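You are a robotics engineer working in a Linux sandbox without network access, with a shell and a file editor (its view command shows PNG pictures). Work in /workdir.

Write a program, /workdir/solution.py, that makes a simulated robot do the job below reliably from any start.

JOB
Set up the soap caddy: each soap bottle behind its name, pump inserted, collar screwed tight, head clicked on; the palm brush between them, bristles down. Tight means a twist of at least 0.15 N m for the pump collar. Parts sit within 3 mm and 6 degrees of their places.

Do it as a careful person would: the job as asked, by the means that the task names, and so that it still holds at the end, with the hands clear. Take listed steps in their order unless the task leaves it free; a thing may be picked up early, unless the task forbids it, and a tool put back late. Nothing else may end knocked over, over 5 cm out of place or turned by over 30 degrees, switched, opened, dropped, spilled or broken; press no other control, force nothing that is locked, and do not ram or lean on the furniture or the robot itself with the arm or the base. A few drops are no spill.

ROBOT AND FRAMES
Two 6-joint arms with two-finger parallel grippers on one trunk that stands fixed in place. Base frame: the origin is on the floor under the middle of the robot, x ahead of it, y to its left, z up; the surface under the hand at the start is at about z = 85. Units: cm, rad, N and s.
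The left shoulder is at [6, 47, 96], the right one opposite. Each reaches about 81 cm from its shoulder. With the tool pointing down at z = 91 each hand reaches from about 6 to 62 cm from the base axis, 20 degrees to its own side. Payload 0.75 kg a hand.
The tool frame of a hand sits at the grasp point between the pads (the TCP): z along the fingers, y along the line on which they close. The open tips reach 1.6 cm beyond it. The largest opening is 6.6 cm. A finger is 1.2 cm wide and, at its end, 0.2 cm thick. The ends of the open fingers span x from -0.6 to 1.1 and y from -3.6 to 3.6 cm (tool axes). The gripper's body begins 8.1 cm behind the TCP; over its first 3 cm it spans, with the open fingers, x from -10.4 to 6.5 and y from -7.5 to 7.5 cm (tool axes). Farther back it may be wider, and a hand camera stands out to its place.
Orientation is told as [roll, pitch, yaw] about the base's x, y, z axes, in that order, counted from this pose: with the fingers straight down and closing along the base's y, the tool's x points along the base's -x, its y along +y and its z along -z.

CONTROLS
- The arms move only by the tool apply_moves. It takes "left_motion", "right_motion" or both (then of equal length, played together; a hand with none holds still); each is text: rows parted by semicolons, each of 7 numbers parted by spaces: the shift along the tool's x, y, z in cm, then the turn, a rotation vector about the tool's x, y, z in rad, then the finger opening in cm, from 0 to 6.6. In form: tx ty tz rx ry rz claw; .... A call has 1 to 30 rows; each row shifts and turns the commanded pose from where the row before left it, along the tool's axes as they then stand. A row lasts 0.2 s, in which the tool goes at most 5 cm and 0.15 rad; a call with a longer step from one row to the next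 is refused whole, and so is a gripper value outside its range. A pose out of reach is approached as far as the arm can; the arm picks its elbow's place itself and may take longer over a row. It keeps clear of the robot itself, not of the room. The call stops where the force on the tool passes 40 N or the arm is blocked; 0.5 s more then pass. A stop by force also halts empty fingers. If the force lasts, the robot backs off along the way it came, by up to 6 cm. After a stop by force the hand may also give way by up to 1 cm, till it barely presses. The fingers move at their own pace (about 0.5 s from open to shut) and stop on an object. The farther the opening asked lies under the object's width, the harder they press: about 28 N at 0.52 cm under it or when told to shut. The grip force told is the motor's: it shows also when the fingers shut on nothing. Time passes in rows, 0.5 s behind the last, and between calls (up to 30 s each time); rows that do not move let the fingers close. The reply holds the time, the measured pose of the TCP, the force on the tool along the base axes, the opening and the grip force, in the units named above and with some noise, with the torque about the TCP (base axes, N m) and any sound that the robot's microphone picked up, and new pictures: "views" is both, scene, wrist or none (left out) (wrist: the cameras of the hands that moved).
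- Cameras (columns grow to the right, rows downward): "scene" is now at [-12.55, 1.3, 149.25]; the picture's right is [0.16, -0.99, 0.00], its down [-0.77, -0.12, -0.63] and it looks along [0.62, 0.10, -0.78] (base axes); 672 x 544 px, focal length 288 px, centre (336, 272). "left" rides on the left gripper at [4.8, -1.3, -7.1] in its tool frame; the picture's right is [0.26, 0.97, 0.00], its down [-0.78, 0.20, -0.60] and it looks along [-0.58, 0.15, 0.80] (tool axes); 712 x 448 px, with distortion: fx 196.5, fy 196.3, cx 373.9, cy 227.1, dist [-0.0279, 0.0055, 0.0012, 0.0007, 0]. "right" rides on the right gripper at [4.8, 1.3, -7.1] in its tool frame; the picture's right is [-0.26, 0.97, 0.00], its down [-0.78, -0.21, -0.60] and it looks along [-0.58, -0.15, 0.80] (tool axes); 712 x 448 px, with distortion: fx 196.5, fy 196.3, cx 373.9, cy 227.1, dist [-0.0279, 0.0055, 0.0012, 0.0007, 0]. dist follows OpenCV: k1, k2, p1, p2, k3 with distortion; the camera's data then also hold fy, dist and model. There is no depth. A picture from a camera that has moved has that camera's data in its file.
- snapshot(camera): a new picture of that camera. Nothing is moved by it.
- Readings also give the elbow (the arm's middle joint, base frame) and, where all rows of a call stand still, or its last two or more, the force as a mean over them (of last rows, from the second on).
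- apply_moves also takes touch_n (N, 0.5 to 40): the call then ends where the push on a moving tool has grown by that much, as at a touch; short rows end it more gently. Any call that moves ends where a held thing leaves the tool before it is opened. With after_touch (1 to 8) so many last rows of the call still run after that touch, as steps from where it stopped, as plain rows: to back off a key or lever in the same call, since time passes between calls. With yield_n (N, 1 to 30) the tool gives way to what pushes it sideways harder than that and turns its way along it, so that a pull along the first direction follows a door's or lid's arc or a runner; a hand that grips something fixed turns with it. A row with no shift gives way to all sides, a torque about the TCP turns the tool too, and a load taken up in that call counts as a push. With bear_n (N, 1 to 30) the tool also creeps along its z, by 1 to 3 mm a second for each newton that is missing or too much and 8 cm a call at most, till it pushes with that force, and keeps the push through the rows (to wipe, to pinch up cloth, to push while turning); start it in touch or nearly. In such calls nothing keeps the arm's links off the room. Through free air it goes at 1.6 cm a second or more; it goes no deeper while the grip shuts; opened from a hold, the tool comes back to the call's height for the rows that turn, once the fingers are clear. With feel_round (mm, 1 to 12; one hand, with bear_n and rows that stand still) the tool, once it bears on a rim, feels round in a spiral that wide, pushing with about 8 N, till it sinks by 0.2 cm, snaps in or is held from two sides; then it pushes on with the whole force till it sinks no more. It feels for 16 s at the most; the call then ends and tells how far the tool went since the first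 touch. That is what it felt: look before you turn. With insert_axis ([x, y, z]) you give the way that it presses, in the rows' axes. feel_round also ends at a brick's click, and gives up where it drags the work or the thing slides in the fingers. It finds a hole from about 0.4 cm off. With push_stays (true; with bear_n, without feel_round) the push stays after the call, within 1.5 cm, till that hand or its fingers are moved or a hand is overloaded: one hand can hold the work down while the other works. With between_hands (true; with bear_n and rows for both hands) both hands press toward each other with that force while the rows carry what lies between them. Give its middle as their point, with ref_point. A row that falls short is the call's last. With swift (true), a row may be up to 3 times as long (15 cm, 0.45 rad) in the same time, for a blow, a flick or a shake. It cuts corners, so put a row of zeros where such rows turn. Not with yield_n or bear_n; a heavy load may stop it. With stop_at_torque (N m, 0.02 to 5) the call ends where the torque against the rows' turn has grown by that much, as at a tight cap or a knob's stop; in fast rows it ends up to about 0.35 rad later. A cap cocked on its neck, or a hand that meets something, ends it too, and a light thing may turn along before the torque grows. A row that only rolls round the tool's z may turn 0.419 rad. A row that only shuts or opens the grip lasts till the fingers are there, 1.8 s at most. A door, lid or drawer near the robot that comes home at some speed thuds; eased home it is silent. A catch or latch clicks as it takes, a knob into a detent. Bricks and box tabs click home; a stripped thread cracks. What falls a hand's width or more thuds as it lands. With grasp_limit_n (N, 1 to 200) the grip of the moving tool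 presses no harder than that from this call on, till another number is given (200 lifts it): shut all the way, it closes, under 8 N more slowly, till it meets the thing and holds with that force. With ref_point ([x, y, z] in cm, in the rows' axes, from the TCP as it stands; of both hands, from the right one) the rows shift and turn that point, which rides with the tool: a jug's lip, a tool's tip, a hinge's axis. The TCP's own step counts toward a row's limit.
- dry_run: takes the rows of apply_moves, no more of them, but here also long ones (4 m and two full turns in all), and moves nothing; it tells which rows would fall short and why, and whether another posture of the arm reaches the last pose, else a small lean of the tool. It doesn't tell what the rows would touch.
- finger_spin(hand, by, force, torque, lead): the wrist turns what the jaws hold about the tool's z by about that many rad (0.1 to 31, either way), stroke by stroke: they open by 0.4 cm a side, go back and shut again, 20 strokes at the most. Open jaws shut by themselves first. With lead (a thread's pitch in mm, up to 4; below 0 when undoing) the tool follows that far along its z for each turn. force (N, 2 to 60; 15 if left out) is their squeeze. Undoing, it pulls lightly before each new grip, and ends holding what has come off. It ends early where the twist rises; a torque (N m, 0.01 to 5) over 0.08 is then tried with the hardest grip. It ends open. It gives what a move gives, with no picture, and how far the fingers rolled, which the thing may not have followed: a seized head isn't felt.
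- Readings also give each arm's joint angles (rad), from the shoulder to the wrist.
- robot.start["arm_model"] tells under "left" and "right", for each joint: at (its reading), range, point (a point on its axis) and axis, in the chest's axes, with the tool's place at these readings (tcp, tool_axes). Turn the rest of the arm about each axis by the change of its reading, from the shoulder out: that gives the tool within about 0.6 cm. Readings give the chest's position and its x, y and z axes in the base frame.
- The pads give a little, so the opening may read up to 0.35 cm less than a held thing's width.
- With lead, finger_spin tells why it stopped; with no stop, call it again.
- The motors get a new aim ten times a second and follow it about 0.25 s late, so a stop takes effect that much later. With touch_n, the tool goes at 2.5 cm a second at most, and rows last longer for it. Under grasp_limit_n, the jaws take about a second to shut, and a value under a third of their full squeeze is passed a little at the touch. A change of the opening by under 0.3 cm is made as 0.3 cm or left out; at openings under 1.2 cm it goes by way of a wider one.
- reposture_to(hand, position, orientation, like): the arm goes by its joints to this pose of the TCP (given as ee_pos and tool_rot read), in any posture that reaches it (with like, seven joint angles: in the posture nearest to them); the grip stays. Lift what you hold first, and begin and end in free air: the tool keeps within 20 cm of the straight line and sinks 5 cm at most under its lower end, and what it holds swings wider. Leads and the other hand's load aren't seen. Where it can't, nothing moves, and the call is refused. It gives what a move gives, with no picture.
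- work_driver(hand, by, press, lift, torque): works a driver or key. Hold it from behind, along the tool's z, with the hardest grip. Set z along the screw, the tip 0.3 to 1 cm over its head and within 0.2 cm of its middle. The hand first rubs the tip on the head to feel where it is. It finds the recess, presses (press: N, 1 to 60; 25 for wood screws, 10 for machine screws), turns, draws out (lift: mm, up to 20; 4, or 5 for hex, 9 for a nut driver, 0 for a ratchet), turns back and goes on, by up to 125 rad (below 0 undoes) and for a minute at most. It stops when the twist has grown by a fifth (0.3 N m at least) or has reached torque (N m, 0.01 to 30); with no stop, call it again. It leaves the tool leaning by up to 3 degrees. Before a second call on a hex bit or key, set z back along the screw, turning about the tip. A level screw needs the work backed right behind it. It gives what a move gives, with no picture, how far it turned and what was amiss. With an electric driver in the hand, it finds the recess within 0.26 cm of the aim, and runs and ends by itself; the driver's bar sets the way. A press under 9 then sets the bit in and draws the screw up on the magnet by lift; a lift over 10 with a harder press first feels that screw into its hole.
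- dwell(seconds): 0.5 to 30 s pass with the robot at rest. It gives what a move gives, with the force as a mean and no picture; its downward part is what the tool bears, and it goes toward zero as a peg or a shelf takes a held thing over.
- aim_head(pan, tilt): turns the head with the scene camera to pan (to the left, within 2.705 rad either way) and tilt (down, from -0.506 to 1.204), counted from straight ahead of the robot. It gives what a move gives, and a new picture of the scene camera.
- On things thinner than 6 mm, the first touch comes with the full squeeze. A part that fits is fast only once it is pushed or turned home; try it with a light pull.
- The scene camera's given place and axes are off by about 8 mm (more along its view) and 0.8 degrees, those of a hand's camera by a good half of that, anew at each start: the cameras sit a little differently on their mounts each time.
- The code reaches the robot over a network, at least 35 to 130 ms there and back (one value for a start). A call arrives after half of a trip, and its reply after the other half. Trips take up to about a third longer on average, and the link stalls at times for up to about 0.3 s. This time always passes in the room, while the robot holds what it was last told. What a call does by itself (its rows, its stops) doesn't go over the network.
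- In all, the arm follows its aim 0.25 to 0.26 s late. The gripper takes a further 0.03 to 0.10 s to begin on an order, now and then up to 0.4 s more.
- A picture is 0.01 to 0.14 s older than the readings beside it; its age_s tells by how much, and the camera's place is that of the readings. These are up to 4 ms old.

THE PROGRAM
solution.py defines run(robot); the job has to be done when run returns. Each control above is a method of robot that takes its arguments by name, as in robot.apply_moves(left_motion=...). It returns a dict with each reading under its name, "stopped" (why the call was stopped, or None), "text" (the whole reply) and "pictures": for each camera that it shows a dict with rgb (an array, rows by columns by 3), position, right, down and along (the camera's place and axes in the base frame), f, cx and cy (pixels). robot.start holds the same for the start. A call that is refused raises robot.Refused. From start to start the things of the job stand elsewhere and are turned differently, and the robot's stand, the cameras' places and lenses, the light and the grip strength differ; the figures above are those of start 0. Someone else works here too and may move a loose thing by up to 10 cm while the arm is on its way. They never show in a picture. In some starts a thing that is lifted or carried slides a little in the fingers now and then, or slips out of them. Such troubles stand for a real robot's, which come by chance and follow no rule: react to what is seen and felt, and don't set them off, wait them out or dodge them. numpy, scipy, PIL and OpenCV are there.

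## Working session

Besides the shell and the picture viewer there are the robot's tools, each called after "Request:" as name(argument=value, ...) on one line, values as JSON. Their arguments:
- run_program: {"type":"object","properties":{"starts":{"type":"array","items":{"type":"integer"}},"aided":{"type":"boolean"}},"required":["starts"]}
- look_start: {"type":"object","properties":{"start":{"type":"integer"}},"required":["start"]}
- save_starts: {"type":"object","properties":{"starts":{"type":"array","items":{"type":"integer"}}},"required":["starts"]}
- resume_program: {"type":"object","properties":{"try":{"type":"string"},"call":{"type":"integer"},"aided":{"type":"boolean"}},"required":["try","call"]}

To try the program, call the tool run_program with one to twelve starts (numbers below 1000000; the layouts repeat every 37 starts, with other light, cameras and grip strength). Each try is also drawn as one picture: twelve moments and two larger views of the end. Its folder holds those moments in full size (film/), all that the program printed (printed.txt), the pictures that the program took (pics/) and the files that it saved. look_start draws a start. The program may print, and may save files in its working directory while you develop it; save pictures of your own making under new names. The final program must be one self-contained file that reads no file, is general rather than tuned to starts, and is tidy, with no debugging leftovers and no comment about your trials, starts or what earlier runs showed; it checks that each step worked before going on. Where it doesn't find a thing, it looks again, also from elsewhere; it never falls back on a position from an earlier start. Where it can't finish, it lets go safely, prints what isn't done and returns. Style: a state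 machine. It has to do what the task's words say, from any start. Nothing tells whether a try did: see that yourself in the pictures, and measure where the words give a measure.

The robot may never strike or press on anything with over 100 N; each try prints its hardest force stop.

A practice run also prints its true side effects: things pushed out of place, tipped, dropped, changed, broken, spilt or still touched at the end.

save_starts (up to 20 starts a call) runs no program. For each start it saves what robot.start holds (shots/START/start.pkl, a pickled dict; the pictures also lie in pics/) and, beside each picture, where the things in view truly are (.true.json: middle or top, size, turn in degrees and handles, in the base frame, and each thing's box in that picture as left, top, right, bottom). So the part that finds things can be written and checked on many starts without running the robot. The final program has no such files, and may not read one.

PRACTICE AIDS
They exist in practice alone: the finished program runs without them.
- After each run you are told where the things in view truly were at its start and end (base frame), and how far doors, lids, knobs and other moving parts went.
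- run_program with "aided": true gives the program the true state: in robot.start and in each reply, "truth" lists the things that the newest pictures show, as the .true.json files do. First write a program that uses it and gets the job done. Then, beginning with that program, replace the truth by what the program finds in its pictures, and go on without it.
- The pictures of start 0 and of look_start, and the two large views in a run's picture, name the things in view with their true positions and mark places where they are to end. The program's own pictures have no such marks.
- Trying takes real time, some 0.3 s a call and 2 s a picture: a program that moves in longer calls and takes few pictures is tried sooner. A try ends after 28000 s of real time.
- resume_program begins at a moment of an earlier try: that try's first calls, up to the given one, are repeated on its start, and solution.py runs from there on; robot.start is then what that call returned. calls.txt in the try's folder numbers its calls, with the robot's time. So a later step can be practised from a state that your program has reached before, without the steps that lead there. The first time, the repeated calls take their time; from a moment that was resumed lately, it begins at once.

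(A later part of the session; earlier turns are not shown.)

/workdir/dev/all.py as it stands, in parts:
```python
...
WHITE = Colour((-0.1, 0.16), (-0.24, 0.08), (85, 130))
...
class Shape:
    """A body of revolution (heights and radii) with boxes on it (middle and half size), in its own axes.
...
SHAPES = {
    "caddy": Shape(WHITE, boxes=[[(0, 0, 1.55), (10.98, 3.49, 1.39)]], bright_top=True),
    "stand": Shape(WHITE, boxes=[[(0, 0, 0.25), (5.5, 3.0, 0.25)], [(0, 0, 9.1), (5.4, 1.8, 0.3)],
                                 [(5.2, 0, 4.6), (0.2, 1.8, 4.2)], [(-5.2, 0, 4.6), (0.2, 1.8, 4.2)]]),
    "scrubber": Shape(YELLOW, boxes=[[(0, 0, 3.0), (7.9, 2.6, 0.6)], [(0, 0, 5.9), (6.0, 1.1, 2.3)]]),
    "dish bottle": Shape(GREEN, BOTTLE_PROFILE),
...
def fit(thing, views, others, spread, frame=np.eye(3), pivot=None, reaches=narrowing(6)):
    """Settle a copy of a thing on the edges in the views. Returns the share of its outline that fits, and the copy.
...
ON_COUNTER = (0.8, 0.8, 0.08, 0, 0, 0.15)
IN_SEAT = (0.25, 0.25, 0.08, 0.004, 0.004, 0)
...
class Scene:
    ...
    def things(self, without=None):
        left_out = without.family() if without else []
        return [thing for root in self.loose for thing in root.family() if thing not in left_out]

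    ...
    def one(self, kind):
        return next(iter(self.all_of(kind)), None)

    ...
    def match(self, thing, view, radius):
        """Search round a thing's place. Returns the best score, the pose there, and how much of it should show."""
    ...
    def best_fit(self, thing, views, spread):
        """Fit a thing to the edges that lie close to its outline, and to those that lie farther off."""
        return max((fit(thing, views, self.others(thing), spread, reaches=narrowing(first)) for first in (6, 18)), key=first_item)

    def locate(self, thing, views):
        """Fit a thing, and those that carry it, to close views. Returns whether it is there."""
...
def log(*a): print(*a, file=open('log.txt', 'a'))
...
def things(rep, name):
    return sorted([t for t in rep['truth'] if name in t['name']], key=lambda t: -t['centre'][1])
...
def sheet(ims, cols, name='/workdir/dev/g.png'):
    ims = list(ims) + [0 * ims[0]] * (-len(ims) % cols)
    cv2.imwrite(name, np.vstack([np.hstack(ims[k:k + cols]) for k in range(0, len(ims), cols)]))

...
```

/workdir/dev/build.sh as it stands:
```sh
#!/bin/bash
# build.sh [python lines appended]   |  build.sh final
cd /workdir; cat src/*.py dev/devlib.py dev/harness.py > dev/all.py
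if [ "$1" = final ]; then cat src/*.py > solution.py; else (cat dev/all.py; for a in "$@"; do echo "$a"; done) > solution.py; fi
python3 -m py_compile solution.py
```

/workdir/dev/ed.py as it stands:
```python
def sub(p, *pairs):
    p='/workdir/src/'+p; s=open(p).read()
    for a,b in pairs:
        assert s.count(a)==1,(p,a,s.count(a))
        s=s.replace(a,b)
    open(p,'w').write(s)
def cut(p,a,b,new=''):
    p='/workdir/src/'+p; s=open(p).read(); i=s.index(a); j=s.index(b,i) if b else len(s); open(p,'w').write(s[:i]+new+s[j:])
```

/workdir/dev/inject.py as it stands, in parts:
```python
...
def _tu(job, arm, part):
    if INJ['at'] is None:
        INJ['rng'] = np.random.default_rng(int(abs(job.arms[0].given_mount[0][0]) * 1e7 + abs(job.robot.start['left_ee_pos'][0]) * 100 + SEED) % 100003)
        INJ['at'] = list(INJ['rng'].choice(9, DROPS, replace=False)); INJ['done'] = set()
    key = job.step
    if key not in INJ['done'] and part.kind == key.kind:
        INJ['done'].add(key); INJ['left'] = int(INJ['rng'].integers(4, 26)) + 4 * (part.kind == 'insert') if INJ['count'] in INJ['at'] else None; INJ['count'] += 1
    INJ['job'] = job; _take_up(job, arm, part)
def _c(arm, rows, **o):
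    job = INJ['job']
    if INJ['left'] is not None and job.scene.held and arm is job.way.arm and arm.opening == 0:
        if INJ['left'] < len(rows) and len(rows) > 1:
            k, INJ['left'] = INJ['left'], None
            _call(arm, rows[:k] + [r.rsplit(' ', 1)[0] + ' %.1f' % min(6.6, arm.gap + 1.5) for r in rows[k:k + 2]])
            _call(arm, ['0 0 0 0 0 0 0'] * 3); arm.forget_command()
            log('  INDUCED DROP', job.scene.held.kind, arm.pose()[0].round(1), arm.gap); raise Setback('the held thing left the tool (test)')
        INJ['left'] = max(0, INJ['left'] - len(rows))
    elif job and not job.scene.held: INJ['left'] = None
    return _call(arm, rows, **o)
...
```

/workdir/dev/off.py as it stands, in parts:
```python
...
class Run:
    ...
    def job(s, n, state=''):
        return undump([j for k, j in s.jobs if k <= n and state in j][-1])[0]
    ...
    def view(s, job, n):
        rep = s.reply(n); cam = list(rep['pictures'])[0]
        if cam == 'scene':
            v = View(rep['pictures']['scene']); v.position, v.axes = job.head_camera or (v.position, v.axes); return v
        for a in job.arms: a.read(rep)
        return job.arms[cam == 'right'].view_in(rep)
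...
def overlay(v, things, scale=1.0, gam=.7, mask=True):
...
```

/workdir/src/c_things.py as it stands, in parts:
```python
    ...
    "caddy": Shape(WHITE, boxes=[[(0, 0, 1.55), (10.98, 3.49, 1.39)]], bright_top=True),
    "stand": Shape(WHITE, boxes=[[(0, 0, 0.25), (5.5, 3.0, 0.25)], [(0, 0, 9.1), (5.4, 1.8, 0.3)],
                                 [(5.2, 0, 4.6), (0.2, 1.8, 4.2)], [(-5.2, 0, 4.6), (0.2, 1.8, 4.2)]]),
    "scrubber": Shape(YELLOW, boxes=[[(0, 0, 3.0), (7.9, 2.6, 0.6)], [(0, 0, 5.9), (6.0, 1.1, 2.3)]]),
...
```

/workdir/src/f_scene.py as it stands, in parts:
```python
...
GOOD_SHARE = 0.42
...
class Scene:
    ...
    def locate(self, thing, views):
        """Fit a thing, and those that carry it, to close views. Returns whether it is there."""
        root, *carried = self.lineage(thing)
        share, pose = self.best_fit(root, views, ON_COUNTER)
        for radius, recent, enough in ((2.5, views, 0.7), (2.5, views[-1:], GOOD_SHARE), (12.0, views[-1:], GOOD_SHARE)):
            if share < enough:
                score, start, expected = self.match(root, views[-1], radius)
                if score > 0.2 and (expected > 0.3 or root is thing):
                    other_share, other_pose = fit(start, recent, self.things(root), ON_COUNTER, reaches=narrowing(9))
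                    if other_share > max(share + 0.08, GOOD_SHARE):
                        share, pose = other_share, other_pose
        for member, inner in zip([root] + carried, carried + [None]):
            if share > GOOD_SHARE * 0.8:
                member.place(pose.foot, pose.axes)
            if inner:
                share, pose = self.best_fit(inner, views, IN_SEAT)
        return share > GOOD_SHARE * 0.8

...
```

Request:
run_program(starts=[27,28,29,31,32,33,34,35,36,13], aided=true)

```text
start 27: the program ran to its end; ended at 933 s after 557 calls; force stops 0; side effects: none; picture: runs/029_start27/film.png
truly, at the start (base frame, cm): soap caddy middle [46.3, -2.4, 86.5], turned -101.0 degrees; dish soap bottle middle [38.5, 28.3, 90.8], turned -33.0 degrees; pump insert middle [44.8, -21.2, 91.9], turned -95.0 degrees; hand soap bottle middle [36.9, 16.8, 90.8], turned 87.0 degrees; pump insert middle [44.3, -26.7, 91.9], turned -95.0 degrees; palm brush middle [35.9, -20.5, 88.7], turned -123.0 degrees; pump collar middle [33.0, -0.5, 85.9], turned -30.0 degrees; pump head middle [32.8, -6.3, 86.1], turned -104.0 degrees; pump collar middle [34.7, 6.7, 85.9], turned -80.0 degrees; pump head middle [33.8, -12.6, 86.1], turned -84.0 degrees; pump stand middle [44.6, -23.9, 89.7], turned -95.0 degrees; scrubbing brush middle [60.7, 18.1, 89.2], turned -20.0 degrees; sink stopper middle [59.0, 30.0, 86.9], turned -90.0 degrees; dish cloth middle [66.2, -8.2, 85.3], its own corners [[52.5, 4.0, 85.5], [53.8, -20.9, 85.3], [78.8, -20.0, 85.5], [77.7, 5.0, 85.4]], 100% lying open
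truly, at the end (base frame, cm): soap caddy middle [46.2, -2.3, 86.5], turned -102.0 degrees; dish soap bottle middle [47.7, 5.1, 91.6], turned -54.0 degrees; pump insert middle [47.8, 5.1, 94.9], turned -2.0 degrees; hand soap bottle middle [44.7, -9.6, 91.6], turned 168.0 degrees; pump insert middle [44.7, -9.6, 94.9], turned -75.0 degrees; palm brush middle [46.3, -2.2, 89.5], turned -84.0 degrees; pump collar middle [47.7, 5.1, 97.1], turned -36.0 degrees; pump head middle [46.9, 5.8, 100.9], turned -130.0 degrees; pump collar middle [44.7, -9.6, 97.1], turned -115.0 degrees; pump head middle [43.8, -10.3, 100.9], turned -50.0 degrees; pump stand middle [44.4, -24.2, 89.7], turned -95.0 degrees; sink stopper middle [59.0, 30.0, 86.9], turned -90.0 degrees
truly, parts that move: rice cooker heat dial turns from 210 (shut) to 0 (open) degrees: 210 at the start, 210 to 210 on the way, 210 at the end; left store cupboard door turns from 0 (shut) to 108 (open) degrees: 0 at the start, 0 to 0 on the way, 0 at the end; right store cupboard door turns from 0 (shut) to 108 (open) degrees: 0 at the start, 0 to 0 on the way, 0 at the end

start 28: the program ran to its end; ended at 1253 s after 758 calls; force stops 0; side effects: none; picture: runs/029_start28/film.png
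truly, at the start (base frame, cm): soap caddy middle [54.8, 2.0, 86.5], turned -86.0 degrees; dish soap bottle middle [51.3, 32.5, 90.8], turned -114.0 degrees; pump insert middle [56.4, -21.2, 91.9], turned -103.0 degrees; hand soap bottle middle [53.0, 23.4, 90.8], turned 18.0 degrees; pump insert middle [55.2, -26.6, 91.9], turned -103.0 degrees; palm brush middle [45.4, -22.7, 88.7], turned 172.0 degrees; pump collar middle [41.8, 4.5, 85.9], turned -95.0 degrees; pump head middle [43.6, -1.3, 86.1], turned -104.0 degrees; pump collar middle [42.7, 14.9, 85.9], turned -91.0 degrees; pump head middle [46.4, -7.4, 86.1], turned -97.0 degrees
truly, at the end (base frame, cm): soap caddy middle [54.8, 1.8, 86.5], turned -87.0 degrees; dish soap bottle middle [54.3, 9.3, 91.6], turned -134.0 degrees; pump insert middle [55.1, -5.8, 94.9], turned -112.0 degrees; hand soap bottle middle [55.1, -5.7, 91.6], turned 90.0 degrees; pump insert middle [54.4, 9.3, 94.9], turned -94.0 degrees; palm brush middle [54.9, 1.8, 89.5], turned -93.0 degrees; pump collar middle [54.3, 9.3, 97.1], turned -98.0 degrees; pump head middle [53.4, 9.9, 100.9], turned -121.0 degrees; pump collar middle [55.1, -5.7, 97.1], turned -132.0 degrees; pump head middle [54.2, -6.6, 100.9], turned -50.0 degrees; pump stand middle [56.1, -24.0, 89.7], turned -106.0 degrees
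truly, parts that move: rice cooker heat dial turns from 210 (shut) to 0 (open) degrees: 210 at the start, 210 to 210 on the way, 210 at the end; left store cupboard door turns from 0 (shut) to 108 (open) degrees: 0 at the start, 0 to 0 on the way, 0 at the end; right store cupboard door turns from 0 (shut) to 108 (open) degrees: 0 at the start, 0 to 0 on the way, 0 at the end
Setback in CARRY: stopped in row 6 (right hand): the held thing left the tool; the commanded pose is now the measured one

start 29: the program ran to its end; ended at 992 s after 579 calls; force stops 0; side effects: none; picture: runs/029_start29/film.png
truly, at the start (base frame, cm): soap caddy middle [44.9, -0.4, 86.5], turned -82.0 degrees; dish soap bottle middle [35.2, 31.8, 90.8], turned -163.0 degrees; pump insert middle [49.9, -20.0, 91.9], turned -91.0 degrees; hand soap bottle middle [45.3, 19.0, 90.8], turned -82.0 degrees; pump insert middle [49.8, -25.6, 91.9], turned -91.0 degrees; palm brush middle [41.4, -26.7, 88.7], turned -173.0 degrees; pump collar middle [32.9, 5.1, 85.9], turned -14.0 degrees; pump head middle [31.3, -1.9, 86.1], turned -87.0 degrees; pump collar middle [31.6, 17.1, 85.9], turned -110.0 degrees; pump head middle [33.1, -9.7, 86.1], turned -61.0 degrees; pump stand middle [49.8, -22.8, 89.7], turned -91.0 degrees; scrubbing brush middle [60.7, 23.1, 89.2], turned -20.0 degrees
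truly, at the end (base frame, cm): soap caddy middle [44.9, -0.5, 86.5], turned -82.0 degrees; dish soap bottle middle [43.9, 6.9, 91.6], turned 178.0 degrees; pump insert middle [44.0, 6.9, 94.9], turned -32.0 degrees; hand soap bottle middle [45.9, -8.0, 91.6], turned -14.0 degrees; pump insert middle [45.9, -8.1, 94.9], turned -77.0 degrees; palm brush middle [45.1, -0.5, 89.5], turned 166.0 degrees; pump collar middle [43.9, 6.9, 97.1], turned -16.0 degrees; pump head middle [43.2, 7.8, 100.9], turned -141.0 degrees; pump collar middle [45.9, -8.0, 97.1], turned -148.0 degrees; pump head middle [45.0, -8.8, 100.9], turned -50.0 degrees; pump stand middle [49.8, -23.0, 89.7], turned -91.0 degrees; sink stopper middle [59.0, 35.0, 86.9], turned -90.0 degrees; scrubbing brush middle [60.7, 23.1, 89.2], turned -20.0 degrees
truly, parts that move: rice cooker heat dial turns from 210 (shut) to 0 (open) degrees: 210 at the start, 210 to 210 on the way, 210 at the end; left store cupboard door turns from 0 (shut) to 108 (open) degrees: 0 at the start, 0 to 0 on the way, 0 at the end; right store cupboard door turns from 0 (shut) to 108 (open) degrees: 0 at the start, 0 to 0 on the way, 0 at the end

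start 31: the program ran to its end; ended at 979 s after 611 calls; force stops 0; side effects: none; picture: runs/029_start31/film.png
truly, at the start (base frame, cm): soap caddy middle [47.3, 10.3, 86.5], turned -89.0 degrees; dish soap bottle middle [40.6, 40.9, 90.8], turned -104.0 degrees; pump insert middle [41.4, -9.5, 91.9], turned -62.0 degrees; hand soap bottle middle [43.9, 30.8, 90.8], turned -102.0 degrees; pump insert middle [44.0, -14.5, 91.9], turned -62.0 degrees; palm brush middle [33.3, -11.0, 88.7], turned 103.0 degrees; pump collar middle [33.5, 16.4, 85.9], turned -46.0 degrees; pump head middle [33.0, 10.6, 86.1], turned -81.0 degrees; pump collar middle [34.5, 23.2, 85.9], turned -118.0 degrees; pump head middle [35.9, 3.4, 86.1], turned 115.0 degrees; pump stand middle [42.7, -12.0, 89.7], turned -62.0 degrees
truly, at the end (base frame, cm): soap caddy middle [47.3, 10.3, 86.5], turned -90.0 degrees; dish soap bottle middle [47.4, 17.8, 91.6], turned -124.0 degrees; pump insert middle [47.4, 17.8, 94.9], turned -18.0 degrees; hand soap bottle middle [47.4, 2.8, 91.6], turned -122.0 degrees; pump insert middle [47.3, 2.8, 94.9], turned 24.0 degrees; palm brush middle [47.4, 10.3, 89.5], turned -178.0 degrees; pump collar middle [47.4, 17.8, 97.1], turned -37.0 degrees; pump head middle [46.2, 18.2, 100.9], turned -111.0 degrees; pump collar middle [47.4, 2.8, 97.1], turned 112.0 degrees; pump head middle [48.3, 2.0, 100.8], turned 50.0 degrees; scrubbing brush middle [60.7, 33.1, 89.2], turned -20.0 degrees; sink stopper middle [59.0, 45.0, 86.9], turned -90.0 degrees; pump stand middle [42.7, -12.0, 89.7], turned -63.0 degrees
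truly, parts that move: rice cooker heat dial turns from 210 (shut) to 0 (open) degrees: 210 at the start, 210 to 210 on the way, 210 at the end; left store cupboard door turns from 0 (shut) to 108 (open) degrees: 0 at the start, 0 to 0 on the way, 0 at the end; right store cupboard door turns from 0 (shut) to 108 (open) degrees: 0 at the start, 0 to 0 on the way, 0 at the end

start 32: the program ran to its end; ended at 961 s after 591 calls; force stops 0; side effects: none; picture: runs/029_start32/film.png
truly, at the start (base frame, cm): soap caddy middle [45.2, 1.4, 86.5], turned -84.0 degrees; dish soap bottle middle [31.9, 24.9, 90.8], turned -80.0 degrees; pump insert middle [45.7, -18.9, 91.9], turned -95.0 degrees; hand soap bottle middle [42.2, 19.7, 90.8], turned 4.0 degrees; pump insert middle [45.2, -24.5, 91.9], turned -95.0 degrees; palm brush middle [33.7, -15.2, 88.7], turned 34.0 degrees; pump collar middle [31.2, 9.8, 85.9], turned -109.0 degrees; pump head middle [32.4, -2.7, 86.1], turned -79.0 degrees; pump collar middle [32.2, 16.7, 85.9], turned -65.0 degrees; pump head middle [33.1, -8.5, 86.1], turned -87.0 degrees; pump stand middle [45.5, -21.7, 89.7], turned -95.0 degrees; scrubbing brush middle [60.7, 23.1, 89.2], turned -20.0 degrees; rice cooker heat dial middle [73.3, -21.0, 90.2], turned to 210.0 degrees (shut 210.0, open 0.0); dish cloth middle [66.2, -3.2, 85.3], its own corners [[52.5, 9.0, 85.5], [53.8, -15.9, 85.3], [78.8, -14.9, 85.5], [77.7, 10.0, 85.4]], 100% lying open
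truly, at the end (base frame, cm): soap caddy middle [45.2, 1.3, 86.5], turned -83.0 degrees; dish soap bottle middle [44.3, 8.7, 91.6], turned -83.0 degrees; pump insert middle [44.4, 8.7, 94.9], turned 18.0 degrees; hand soap bottle middle [46.0, -6.2, 91.6], turned 10.0 degrees; pump insert middle [46.1, -6.1, 94.9], turned -85.0 degrees; palm brush middle [45.3, 1.2, 89.5], turned 124.0 degrees; pump collar middle [44.3, 8.7, 97.1], turned -100.0 degrees; pump head middle [45.3, -7.1, 100.9], turned -40.0 degrees; pump collar middle [46.0, -6.2, 97.1], turned -116.0 degrees; pump head middle [43.5, 9.4, 100.9], turned -131.0 degrees; pump stand middle [45.5, -21.7, 89.7], turned -95.0 degrees; sink stopper middle [59.0, 35.0, 86.9], turned -90.0 degrees; scrubbing brush middle [60.7, 23.1, 89.2], turned -20.0 degrees
truly, parts that move: rice cooker heat dial turns from 210 (shut) to 0 (open) degrees: 210 at the start, 210 to 210 on the way, 210 at the end; left store cupboard door turns from 0 (shut) to 108 (open) degrees: 0 at the start, 0 to 0 on the way, 0 at the end; right store cupboard door turns from 0 (shut) to 108 (open) degrees: 0 at the start, 0 to 0 on the way, 0 at the end

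start 33: the program ran to its end; ended at 920 s after 563 calls; force stops 0; side effects: none; picture: runs/029_start33/film.png
truly, at the start (base frame, cm): soap caddy middle [42.5, -3.2, 86.5], turned -93.0 degrees; dish soap bottle middle [33.0, 34.1, 90.8], turned -152.0 degrees; pump insert middle [42.6, -21.8, 91.9], turned -100.0 degrees; hand soap bottle middle [42.3, 16.8, 90.8], turned -76.0 degrees; pump insert middle [41.6, -27.3, 91.9], turned -100.0 degrees; palm brush middle [51.7, -24.3, 88.7], turned 73.0 degrees; pump collar middle [32.6, 2.5, 85.9], turned -175.0 degrees; pump head middle [33.9, -8.9, 86.1], turned -91.0 degrees; pump collar middle [32.1, 9.9, 85.9], turned -61.0 degrees; pump head middle [34.1, -13.9, 86.1], turned -67.0 degrees; pump stand middle [42.1, -24.6, 89.7], turned -100.0 degrees; scrubbing brush middle [60.7, 18.1, 89.2], turned -20.0 degrees; dish cloth middle [66.2, -8.2, 85.3], its own corners [[52.5, 4.0, 85.5], [53.8, -20.9, 85.3], [78.8, -20.0, 85.5], [77.7, 5.0, 85.4]], 100% lying open; rice cooker heat dial middle [73.3, -26.0, 90.2], turned to 210.0 degrees (shut 210.0, open 0.0); sink stopper middle [59.0, 30.0, 86.9], turned -90.0 degrees
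truly, at the end (base frame, cm): soap caddy middle [42.6, -3.2, 86.5], turned -93.0 degrees; dish soap bottle middle [42.9, 4.3, 91.6], turned -175.0 degrees; pump insert middle [42.9, 4.4, 94.9], turned 4.0 degrees; hand soap bottle middle [42.3, -10.8, 91.6], turned -156.0 degrees; pump insert middle [42.3, -10.8, 94.9], turned -71.0 degrees; palm brush middle [42.8, -3.2, 89.5], turned -37.0 degrees; pump collar middle [42.9, 4.3, 97.1], turned -177.0 degrees; pump head middle [41.7, 4.6, 100.9], turned -101.0 degrees; pump collar middle [42.3, -10.8, 97.1], turned -96.0 degrees; pump head middle [41.2, -11.4, 100.9], turned -61.0 degrees; pump stand middle [41.9, -24.7, 89.7], turned -101.0 degrees; sink stopper middle [59.0, 30.0, 86.9], turned -90.0 degrees
truly, parts that move: rice cooker heat dial turns from 210 (shut) to 0 (open) degrees: 210 at the start, 210 to 210 on the way, 210 at the end; left store cupboard door turns from 0 (shut) to 108 (open) degrees: 0 at the start, 0 to 0 on the way, 0 at the end; right store cupboard door turns from 0 (shut) to 108 (open) degrees: 0 at the start, 0 to 0 on the way, 0 at the end

start 34: the program ran to its end; ended at 952 s after 565 calls; force stops 0; side effects: none; picture: runs/029_start34/film.png
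truly, at the start (base frame, cm): soap caddy middle [44.8, 9.1, 86.5], turned -88.0 degrees; dish soap bottle middle [40.0, 43.8, 90.8], turned 88.0 degrees; pump insert middle [41.7, -9.7, 91.9], turned -70.0 degrees; hand soap bottle middle [40.6, 32.6, 90.8], turned -108.0 degrees; pump insert middle [43.5, -15.0, 91.9], turned -70.0 degrees; palm brush middle [57.8, -10.0, 88.7], turned 14.0 degrees; pump collar middle [31.4, 14.8, 85.9], turned -84.0 degrees; pump head middle [34.5, 6.9, 86.1], turned -96.0 degrees; pump collar middle [32.2, 21.8, 85.9], turned -90.0 degrees; pump head middle [30.8, -4.7, 86.1], turned -5.0 degrees; scrubbing brush middle [60.7, 33.1, 89.2], turned -20.0 degrees; pump stand middle [42.6, -12.3, 89.7], turned -70.0 degrees; dish cloth middle [66.2, 6.8, 85.3], its own corners [[52.5, 19.0, 85.5], [53.8, -5.9, 85.3], [78.8, -4.9, 85.5], [77.7, 20.0, 85.4]], 100% lying open
truly, at the end (base frame, cm): soap caddy middle [44.9, 9.2, 86.5], turned -88.0 degrees; dish soap bottle middle [44.6, 16.6, 91.6], turned 42.0 degrees; pump insert middle [44.7, 16.7, 94.9], turned -35.0 degrees; hand soap bottle middle [45.2, 1.7, 91.6], turned -133.0 degrees; pump insert middle [45.2, 1.7, 94.9], turned -67.0 degrees; palm brush middle [45.0, 9.1, 89.5], turned -56.0 degrees; pump collar middle [44.6, 16.6, 97.1], turned -94.0 degrees; pump head middle [43.6, 17.1, 100.9], turned -110.0 degrees; pump collar middle [45.2, 1.7, 97.1], turned 122.0 degrees; pump head middle [46.0, 0.8, 100.8], turned 42.0 degrees; scrubbing brush middle [60.7, 33.1, 89.2], turned -20.0 degrees; sink stopper middle [59.0, 45.0, 86.9], turned -90.0 degrees; pump stand middle [42.5, -12.2, 89.7], turned -70.0 degrees
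truly, parts that move: rice cooker heat dial turns from 210 (shut) to 0 (open) degrees: 210 at the start, 210 to 210 on the way, 210 at the end; left store cupboard door turns from 0 (shut) to 108 (open) degrees: 0 at the start, 0 to 0 on the way, 0 at the end; right store cupboard door turns from 0 (shut) to 108 (open) degrees: 0 at the start, 0 to 0 on the way, 0 at the end

start 35: the program ran to its end; ended at 1091 s after 690 calls; force stops 0; side effects: none; picture: runs/029_start35/film.png
truly, at the start (base frame, cm): soap caddy middle [46.3, 14.7, 86.5], turned -93.0 degrees; dish soap bottle middle [34.4, 54.2, 90.8], turned -102.0 degrees; pump insert middle [46.8, -2.2, 91.9], turned -95.0 degrees; hand soap bottle middle [44.4, 37.6, 90.8], turned -100.0 degrees; pump insert middle [46.3, -7.8, 91.9], turned -95.0 degrees; palm brush middle [36.2, -1.6, 88.7], turned 153.0 degrees; pump collar middle [36.8, 17.7, 85.9], turned 11.0 degrees; pump head middle [32.2, 11.7, 86.1], turned -75.0 degrees; pump collar middle [33.0, 24.5, 85.9], turned -162.0 degrees; pump head middle [31.2, 4.9, 86.1], turned -82.0 degrees; pump stand middle [46.6, -5.0, 89.7], turned -95.0 degrees; scrubbing brush middle [60.7, 38.1, 89.2], turned -20.0 degrees; dish cloth middle [66.2, 11.8, 85.3], its own corners [[52.5, 24.0, 85.5], [53.8, -0.9, 85.3], [78.8, 0.0, 85.5], [77.7, 25.0, 85.4]], 100% lying open; sink stopper middle [59.0, 50.0, 86.9], turned -90.0 degrees
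truly, at the end (base frame, cm): soap caddy middle [46.3, 14.5, 86.5], turned -93.0 degrees; dish soap bottle middle [46.8, 22.0, 91.6], turned -67.0 degrees; hand soap bottle middle [46.0, 7.0, 91.6], turned -131.0 degrees; pump insert middle [46.0, 7.0, 94.9], turned -80.0 degrees; palm brush middle [46.4, 14.6, 89.5], turned -146.0 degrees; pump collar middle [46.0, 7.0, 97.1], turned -6.0 degrees; pump head middle [45.7, 22.7, 100.9], turned -121.0 degrees; pump collar middle [46.8, 22.0, 97.1], turned -177.0 degrees; pump head middle [45.1, 7.7, 100.9], turned -130.0 degrees; scrubbing brush middle [60.7, 38.1, 89.2], turned -20.0 degrees; sink stopper middle [59.0, 50.0, 86.9], turned -90.0 degrees
truly, parts that move: rice cooker heat dial turns from 210 (shut) to 0 (open) degrees: 210 at the start, 210 to 210 on the way, 210 at the end; left store cupboard door turns from 0 (shut) to 108 (open) degrees: 0 at the start, 0 to 0 on the way, 0 at the end; right store cupboard door turns from 0 (shut) to 108 (open) degrees: 0 at the start, 0 to 0 on the way, 0 at the end

start 36: the program ran to its end; ended at 975 s after 592 calls; force stops 0; side effects: none; picture: runs/029_start36/film.png
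truly, at the start (base frame, cm): soap caddy middle [45.3, -2.3, 86.5], turned -80.0 degrees; dish soap bottle middle [42.8, 24.5, 90.8], turned -22.0 degrees; pump insert middle [43.6, -26.1, 91.9], turned -87.0 degrees; hand soap bottle middle [45.6, 16.1, 90.8], turned -95.0 degrees; pump insert middle [43.9, -31.7, 91.9], turned -87.0 degrees; palm brush middle [32.5, -33.8, 88.7], turned -20.0 degrees; pump collar middle [31.4, 1.9, 85.9], turned -102.0 degrees; pump head middle [33.7, -5.6, 86.1], turned 124.0 degrees; pump collar middle [35.1, 12.2, 85.9], turned -95.0 degrees; pump head middle [34.2, -19.7, 86.1], turned 4.0 degrees; pump stand middle [43.8, -28.9, 89.7], turned -87.0 degrees; rice cooker heat dial middle [73.3, -26.0, 90.2], turned to 210.0 degrees (shut 210.0, open 0.0); scrubbing brush middle [60.7, 18.1, 89.2], turned -20.0 degrees; dish cloth middle [66.2, -8.2, 85.3], its own corners [[52.5, 4.0, 85.5], [53.8, -20.9, 85.3], [78.8, -20.0, 85.5], [77.7, 5.0, 85.4]], 100% lying open; sink stopper middle [59.0, 30.0, 86.9], turned -90.0 degrees; rice cooker lid middle [86.3, -26.0, 106.5], turned -90.0 degrees
truly, at the end (base frame, cm): soap caddy middle [45.4, -2.2, 86.5], turned -80.0 degrees; dish soap bottle middle [44.1, 5.2, 91.6], turned -51.0 degrees; pump insert middle [44.1, 5.3, 94.9], turned 15.0 degrees; hand soap bottle middle [46.7, -9.5, 91.6], turned -155.0 degrees; pump insert middle [46.8, -9.5, 94.9], turned -72.0 degrees; palm brush middle [45.5, -2.1, 89.5], turned 52.0 degrees; pump collar middle [44.1, 5.2, 97.1], turned -105.0 degrees; pump head middle [43.7, 6.4, 100.9], turned -161.0 degrees; pump collar middle [46.7, -9.5, 97.1], turned -134.0 degrees; pump head middle [47.7, -8.7, 100.8], turned 129.0 degrees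; pump stand middle [43.7, -29.1, 89.7], turned -88.0 degrees; sink stopper middle [59.0, 30.0, 86.9], turned -90.0 degrees
truly, parts that move: rice cooker heat dial turns from 210 (shut) to 0 (open) degrees: 210 at the start, 210 to 210 on the way, 210 at the end; left store cupboard door turns from 0 (shut) to 108 (open) degrees: 0 at the start, 0 to 0 on the way, 0 at the end; right store cupboard door turns from 0 (shut) to 108 (open) degrees: 0 at the start, 0 to 0 on the way, 0 at the end

start 13: the program ran to its end; ended at 1154 s after 655 calls; force stops 0; side effects: none; picture: runs/029_start13/film.png
truly, at the start (base frame, cm): soap caddy middle [50.2, 7.6, 86.5], turned -95.0 degrees; dish soap bottle middle [41.4, 33.4, 90.8], turned 25.0 degrees; pump insert middle [54.5, -11.1, 91.9], turned -103.0 degrees; hand soap bottle middle [51.2, 24.8, 90.8], turned -90.0 degrees; pump insert middle [53.2, -16.6, 91.9], turned -103.0 degrees; palm brush middle [37.8, -16.3, 88.7], turned 32.0 degrees; pump collar middle [36.2, 12.4, 85.9], turned 179.0 degrees; pump head middle [39.4, 2.3, 86.1], turned 64.0 degrees; pump collar middle [41.8, 17.6, 85.9], turned 74.0 degrees; pump head middle [40.6, -9.0, 86.1], turned -171.0 degrees; pump stand middle [53.9, -13.8, 89.7], turned -103.0 degrees
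truly, at the end (base frame, cm): soap caddy middle [50.1, 7.3, 86.5], turned -95.0 degrees; dish soap bottle middle [50.8, 14.8, 91.6], turned 12.0 degrees; pump insert middle [49.5, -0.1, 94.9], turned -108.0 degrees; hand soap bottle middle [49.5, -0.1, 91.6], turned -111.0 degrees; pump insert middle [50.7, 14.8, 94.9], turned -109.0 degrees; palm brush middle [50.2, 7.3, 89.5], turned 112.0 degrees; pump collar middle [49.5, -0.1, 97.1], turned 155.0 degrees; pump head middle [51.8, 14.4, 100.9], turned 71.0 degrees; pump collar middle [50.8, 14.8, 97.1], turned 58.0 degrees; pump head middle [48.8, 0.7, 101.0], turned -139.0 degrees; sink stopper middle [64.0, 40.0, 86.9], turned -90.0 degrees; scrubbing brush middle [65.7, 28.1, 89.2], turned -20.0 degrees
truly, parts that move: rice cooker heat dial turns from 210 (shut) to 0 (open) degrees: 210 at the start, 210 to 210 on the way, 210 at the end; left store cupboard door turns from 0 (shut) to 108 (open) degrees: 0 at the start, 0 to 0 on the way, 0 at the end; right store cupboard door turns from 0 (shut) to 108 (open) degrees: 0 at the start, 0 to 0 on the way, 0 at the end
Setback in PICK: the insert is not where it was seen
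```

```bash
cd /workdir && L=runs/029_start13/log.txt; n=$(grep -n SETBACK $L | head -1 | cut -d: -f1); sed -n "$((n-22)),$((n+60))p" $L | cut -c1-120 | awk '!/   fit/ || NR<24' | head -50; grep -E "press|inspect" $L | tail -6 | cut -c1-110; echo; L=runs/029_start28/log.txt; n=$(grep -n SETBACK $L | head -1 | cut -d: -f1); sed -n "$((n-3)),$((n+150))p" $L | grep -E "^\[|SETB|inspect|lower" | cut -c1-110 | head -24; python3 dev/x2.py 029
```

```text
  [74] inspect [0.86 0.11] dish bottle:-1.2,5.1,-0.6
[74] SURVEY seat the dish bottle t=151.8 cpu=15
  [76] stock caddy:-0.8,4.4,-0.6 y-0 dish bottle:-1.2,5.1,-0.6 stand:-3.1,3.9,0.0 y3 insert:-1.0,4.4,0.0 insert:-4.3,4.5
[76] CHOOSE seat the dish bottle t=None cpu=16
[76] PLAN seat the insert of the dish bottle t=None cpu=16
[76] PICK seat the insert of the dish bottle t=None cpu=16
  [80]    fit 0.81 1 stand:0.3,0.3,0.7 y-0
  [80]    fit 0.77 1 stand:0.2,0.6,0.7 y-1
  [80]    fit 0.93 1 insert:0.4,3.0,0.4
  [80]    fit 0.72 1 insert:0.5,2.6,0.3
  [80] locate True 1 stand:0.3,0.3,0.7 y-0 insert:0.4,3.0,0.4
  [82]    fit 0.51 2 stand:1.4,-1.6,0.7 y2
  [82]    fit 0.5 2 stand:1.4,-1.6,0.7 y2
  [82]    fit 0.46 2 insert:0.9,-0.5,0.6
  [82]    fit 0.7 2 insert:0.1,4.8,-0.8
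  [82] locate True 2 stand:1.4,-1.6,0.7 y2 insert:0.1,4.8,-0.8
  [85]    fit 0.4 3 stand:0.8,-1.7,0.8 y0
  [85]    fit 0.4 3 stand:0.8,-1.7,0.8 y0
  [85]    fit 0.54 1 stand:61.9,-110.4,1.2 y49
  [85]    fit 0.1 3 insert:50.7,-60.9,0.5
  [85]    fit 0.3 3 insert:46.2,-45.8,0.9
  [85] locate False 3 stand:61.9,-110.4,1.2 y49 insert:52.6,-59.5,1.2
  SETBACK the insert is not where it was seen ['pick:1885', 'grasp:1909', 'lose_sight_of:1924']
[85] RECOVER seat the insert of the dish bottle t=170.4 cpu=24
[85] SURVEY seat the insert of the dish bottle t=170.4 cpu=24
  [89] stock caddy:-0.8,4.4,-0.6 y-0 dish bottle:-1.2,5.1,-0.6 stand:-0.7,4.5,1.2 y1 insert:0.3,5.1,1.2 hand bottle:-5.0
[89] CHOOSE seat the insert of the dish bottle t=None cpu=25
[89] SEEK seat the insert of the dish bottle t=None cpu=25
[108] CHOOSE seat the insert of the dish bottle t=273.0 cpu=56
[108] PLAN seat the insert of the dish bottle t=273.0 cpu=56
[108] PICK seat the insert of the dish bottle t=273.0 cpu=56
  [112] locate True 1 stand:-0.7,4.5,1.2 y1 insert:0.7,6.6,-0.6
  [114] locate True 2 stand:-0.4,3.4,-0.8 y1 insert:0.5,5.1,-0.9
  [117] locate True 3 stand:-0.3,3.4,-0.8 y1 insert:0.6,5.1,-0.8
  [119] grip right 0 0.96
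[121] CARRY seat the insert of the dish bottle t=308.2 cpu=60
  [393] inspect [ 0.82 -0.06] collar:0.9,4.9,-0.4
  [568] press True F [ 1.04 -1.31 14.01]
  [573] inspect [1.   0.03] head:0.0,4.6,0.3 y-1
  [603] press True F [ 3.63 -3.61 19.62]
  [608] inspect [0.79 0.28] head:-1.5,3.1,0.1 y-0 t5
  [651] inspect [0.91 0.04] brush:-3.2,4.0,0.2

[648] CARRY seat the brush t=1031.2 cpu=42
  SETBACK stopped in row 6 (right hand): the held thing left the tool; the commanded pose is now the measured 
[649] RECOVER seat the brush t=1033.2 cpu=42
[652] SURVEY seat the brush t=1036.8 cpu=42
[656] CHOOSE seat the brush t=None cpu=42
[656] SEEK seat the brush t=None cpu=42
[672] CHOOSE seat the brush t=1079.5 cpu=59
[672] PLAN seat the brush t=1079.5 cpu=59
[672] PICK seat the brush t=1079.5 cpu=64
[687] CARRY seat the brush t=1114.0 cpu=65
[687] SEAT seat the brush t=1114.0 cpu=65
  [696] lower -0.89 xy [-0.124 -0.229] F [-1.1  1.1  3.8]
[696] LET_GO seat the brush t=1128.4 cpu=65
[699] SURVEY seat the brush t=1132.3 cpu=65
[703] CHOOSE seat the brush t=None cpu=65
[703] SEEK seat the brush t=None cpu=65
[719] CHOOSE seat the brush t=1190.2 cpu=83
[719] PLAN seat the brush t=1190.2 cpu=83
[719] PICK seat the brush t=1190.2 cpu=83
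[733] CARRY seat the brush t=1218.3 cpu=84
[739] SEAT seat the brush t=1227.9 cpu=85
  [751] lower 0.0 xy [ 0.105 -0.007] F [-1.  -0.1  3.8]
[751] LET_GO seat the brush t=1242.7 cpu=85
  [756] inspect [0.93 0.  ] brush:-5.3,2.7,0.3
dish bottle 12 attempts Counter({1: 12}) rel err pct [0.8 1.2 2.2 3. ] tilt [0. 0. 2.]
    029_start35@127 att 1 rel [-3.   0.5] base [ 5.  -6.1] tilt 2.0 views 3
insert 20 attempts Counter({1: 20}) rel err pct [1.1 1.6 1.9 1.9] tilt [0.  0.2 3. ]
collar 20 attempts Counter({1: 20}) rel err pct [0.8 1.2 1.3 1.5] tilt [0. 3. 3.]
hand bottle 10 attempts Counter({1: 8, 2: 2}) rel err pct [1.  1.5 1.9 2. ] tilt [0.  0.6 6. ]
    029_start13@287 att 2 rel [0.2 0.9] base [-1.7  3.4] tilt 0 views 2
    029_start33@274 att 2 rel [1.  0.4] base [-2.5  0.4] tilt 0 views 2
head 20 attempts Counter({1: 20}) rel err pct [0.9 1.2 1.3 2.3] tilt [0.  0.2 3. ]
brush 11 attempts Counter({1: 10, 2: 1}) rel err pct [0.5 0.8 1.7 2.2] tilt [0. 2. 3.]
    029_start27@533 att 2 rel [0. 0.] base [ 6.2 -2.7] tilt 0 views 2
```

```bash
cd /workdir/dev && bash build.sh && cat > x1.py <<'EOF'
from off import *
r=Run(29,13); ims=[]; j=r.job(76,'PICK'); views=[]
for n in (80,82,85):
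    v=r.view(j,n); views.append(v)
    if n==85:
        st=j.scene.one('stand')
        for rad in (2.5,12): s,p,e=j.scene.match(st,v,rad); print(rad,s,p.foot,e)
        print([round(j.scene.best_fit(st,[w],ON_COUNTER)[0],2) for w in views],[round(j.scene.best_fit(j.part,[w],IN_SEAT)[0],2) for w in views])
    else: j.scene.locate(j.part,views)
    ims.append(overlay(v,j.scene.things(),0.85))
sheet(ims,2)
EOF
python3 x1.py
```

```text
2.5 0.15483918310283834 [ 53.39  -13.309  85.073] 0.28426395939086296
12 0.2930317703581456 [ 60.83  -24.926  85.073] 0.48223350253807107
[np.float64(0.74), np.float64(0.43), np.float64(0.48)] [np.float64(0.89), np.float64(0.78), np.float64(0.9)]
```

View /workdir/dev/g.png

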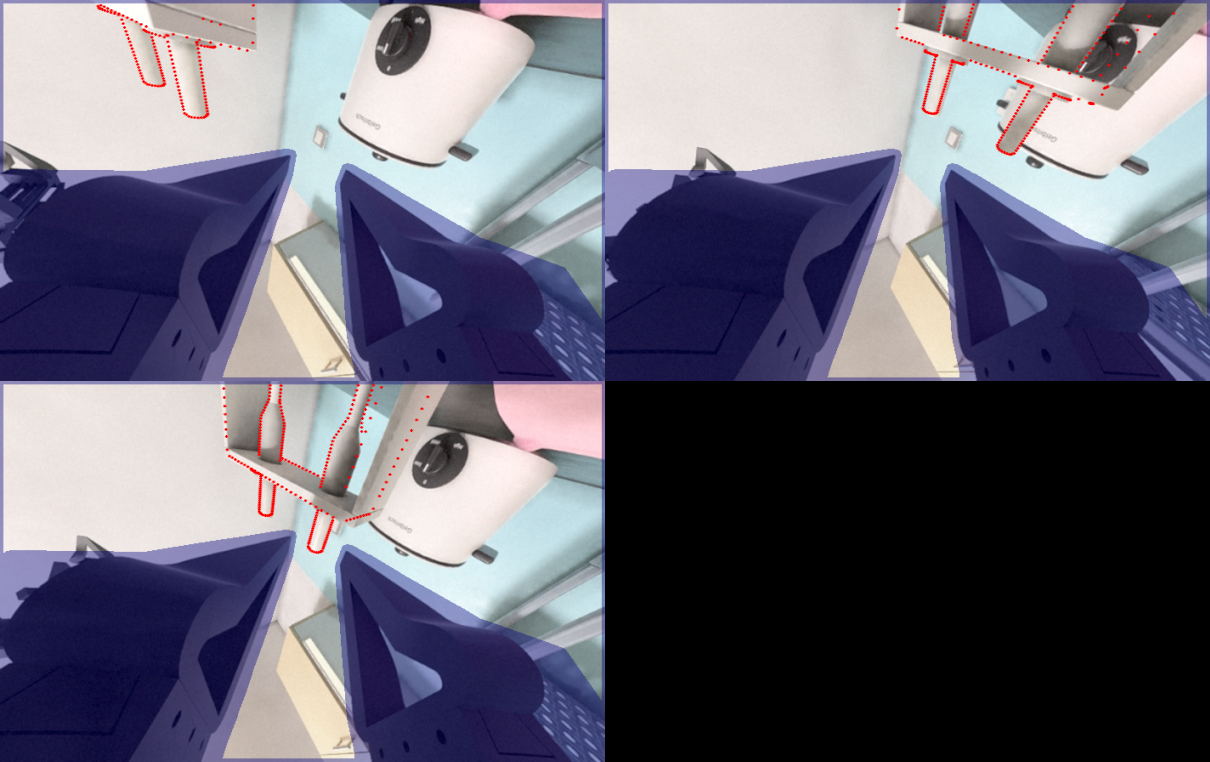

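```bash
cd /workdir/dev && cat > x10.py <<'EOF'
from off import *
import re
cases=[]
for d in sorted(glob.glob('/workdir/runs/029_start*'))[:8]:
    r=Run(29,d.split('start')[1]); on=False
    for l in open(d+'/log.txt'):
        m=re.match(r'\[(\d+)\] (\w+) (.*) t=',l)
        if m:
            if on and m[2]=='CARRY' and len(ns)==3 and not any(c[0]==d for c in cases):
                j=r.job(n0,'PICK'); j2=r.job(int(m[1]),'CARRY'); views=[r.view(j,n) for n in ns]; st=j2.scene.one('stand')
                cases.append((d,st,views,st.carries+[j2.part]))
                size=[t['size'] for t in r.by[ns[0]][3]['truth'] if 'stand' in t['name']]
            on=m[2]=='PICK' and 'insert' in m[3]; n0=int(m[1]); ns=[]
        m=re.match(r'  \[(\d+)\] locate',l)
        if m and on: ns.append(int(m[1]))
print(size,len(cases))
def score(p,two=True):
    L,W,top,th,wall,ww,bl,bw,bh=p
    SHAPES['stand']=Shape(WHITE,boxes=[[(0,0,bh/2),(bl,bw,bh/2)],[(0,0,top-th/2),(L,W,th/2)],[(L-wall/2,0,4.6),(wall/2,ww,4.3)],[(-L+wall/2,0,4.6),(wall/2,ww,4.3)]],two_way=two)
    return np.array([fit(st,views,oth,ON_COUNTER,reaches=(9,4,3,2))[0] for d,st,views,oth in cases])
p=np.array([5.4,1.8,9.4,.6,.4,1.8,5.5,3,.5]); print(score(p,False).round(2)); s=score(p); print(s.round(2)); best=s.mean()
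for step in (.2,.1):
    for k in range(len(p)):
        for sg in (1,-1):
            while True:
                q=p.copy(); q[k]+=sg*step
                if q[k]<.15: break
                s=score(q)
                if s.mean()>best+.003: p,best=q,s.mean()
                else: break
    print(p,best)
print(score(p).round(2),score(p,False).round(2))
EOF
time python3 x10.py
```

```text
[[11.0, 6.0, 9.4]] 8
[0.62 0.82 0.52 0.72 0.83 0.68 0.9  0.83]
[0.89 0.83 0.74 0.74 0.86 0.7  0.88 0.88]
[5.6 1.8 9.4 0.6 0.4 1.8 5.5 3.  0.5] 0.8569975483640836
[5.5 1.8 9.4 0.6 0.4 1.8 5.5 3.  0.5] 0.8808004157674264
[0.89 0.91 0.78 0.96 0.89 0.81 0.91 0.9 ] [0.62 0.9  0.51 0.95 0.87 0.77 0.91 0.87]
real	0m24.843s
user	0m24.795s
sys	0m0.220s
```

```bash
cd /workdir && cat > /tmp/e.py <<'EOF'
import sys; sys.path.insert(0,'/workdir/dev')
from ed import *
sub('c_things.py',('''[(0, 0, 9.1), (5.4, 1.8, 0.3)],
                                 [(5.2, 0, 4.6), (0.2, 1.8, 4.2)], [(-5.2, 0, 4.6), (0.2, 1.8, 4.2)]]),''','''[(0, 0, 9.1), (5.5, 1.8, 0.3)],
                                 [(5.3, 0, 4.6), (0.2, 1.8, 4.3)], [(-5.3, 0, 4.6), (0.2, 1.8, 4.3)]], two_way=True),'''))
sub('f_scene.py',('''                    if other_share > max(share + 0.08, GOOD_SHARE):
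''','''                    if other_share > max(share + 0.08, GOOD_SHARE if radius < 5 else 0.6):
'''))
EOF
python3 /tmp/e.py; sed -i "s/    INJ\['job'\] = job; _take_up(job, arm, part)/    INJ['job'] = job; _take_up(job, arm, part)/; s/    elif job and not job.scene.held: INJ\['left'\] = None//; s/^    key = job.step/    key = job.step; INJ['left'] = None/" dev/inject.py; bash dev/build.sh; (cd dev; python3 x7.py 029); bash dev/build.sh "$(cat dev/inject.py)" "DROPS, SEED = 2, 0" "STOP = lambda job, st: sum(job.setbacks.values()) >= 22"; cat dev/inject.py
```

```text
471 old found 470 new 471 time 0.24626184623459088
029_start13 80 PICK 1 True True 6.0 y-0 insert:0.4,3.0,0.4 -> insert:-0.4,8.6,-1.7
029_start13 85 PICK 3 False True 83.1 y49 insert:52.6,-59.5,1.2 -> insert:-0.0,4.8,0.3
029_start28 87 PICK 2 True True 2.1 y0 insert:-0.3,3.9,0.3 -> insert:1.6,3.3,-0.2
029_start32 79 PICK 1 True True 2.3 y0 insert:-4.4,5.1,0.5 -> insert:-2.4,4.7,-0.6
# dev only: let go of a carried part now and then, to exercise the recovery
_call, _take_up, INJ = Arm.call, Job.take_up, dict(count=0, at=None, left=None, job=None)
def _tu(job, arm, part):
    if INJ['at'] is None:
        INJ['rng'] = np.random.default_rng(int(abs(job.arms[0].given_mount[0][0]) * 1e7 + abs(job.robot.start['left_ee_pos'][0]) * 100 + SEED) % 100003)
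        INJ['at'] = list(INJ['rng'].choice(9, DROPS, replace=False)); INJ['done'] = set()
    key = job.step; INJ['left'] = None
    if key not in INJ['done'] and part.kind == key.kind:
        INJ['done'].add(key); INJ['left'] = int(INJ['rng'].integers(4, 26)) + 4 * (part.kind == 'insert') if INJ['count'] in INJ['at'] else None; INJ['count'] += 1
    INJ['job'] = job; _take_up(job, arm, part)
def _c(arm, rows, **o):
    job = INJ['job']
    if INJ['left'] is not None and job.scene.held and arm is job.way.arm and arm.opening == 0:
        if INJ['left'] < len(rows) and len(rows) > 1:
            k, INJ['left'] = INJ['left'], None
            _call(arm, rows[:k] + [r.rsplit(' ', 1)[0] + ' %.1f' % min(6.6, arm.gap + 1.5) for r in rows[k:k + 2]])
            _call(arm, ['0 0 0 0 0 0 0'] * 3); arm.forget_command()
            log('  INDUCED DROP', job.scene.held.kind, arm.pose()[0].round(1), arm.gap); raise Setback('the held thing left the tool (test)')
        INJ['left'] = max(0, INJ['left'] - len(rows))

    return _call(arm, rows, **o)
Arm.call, Job.take_up = _c, _tu
```

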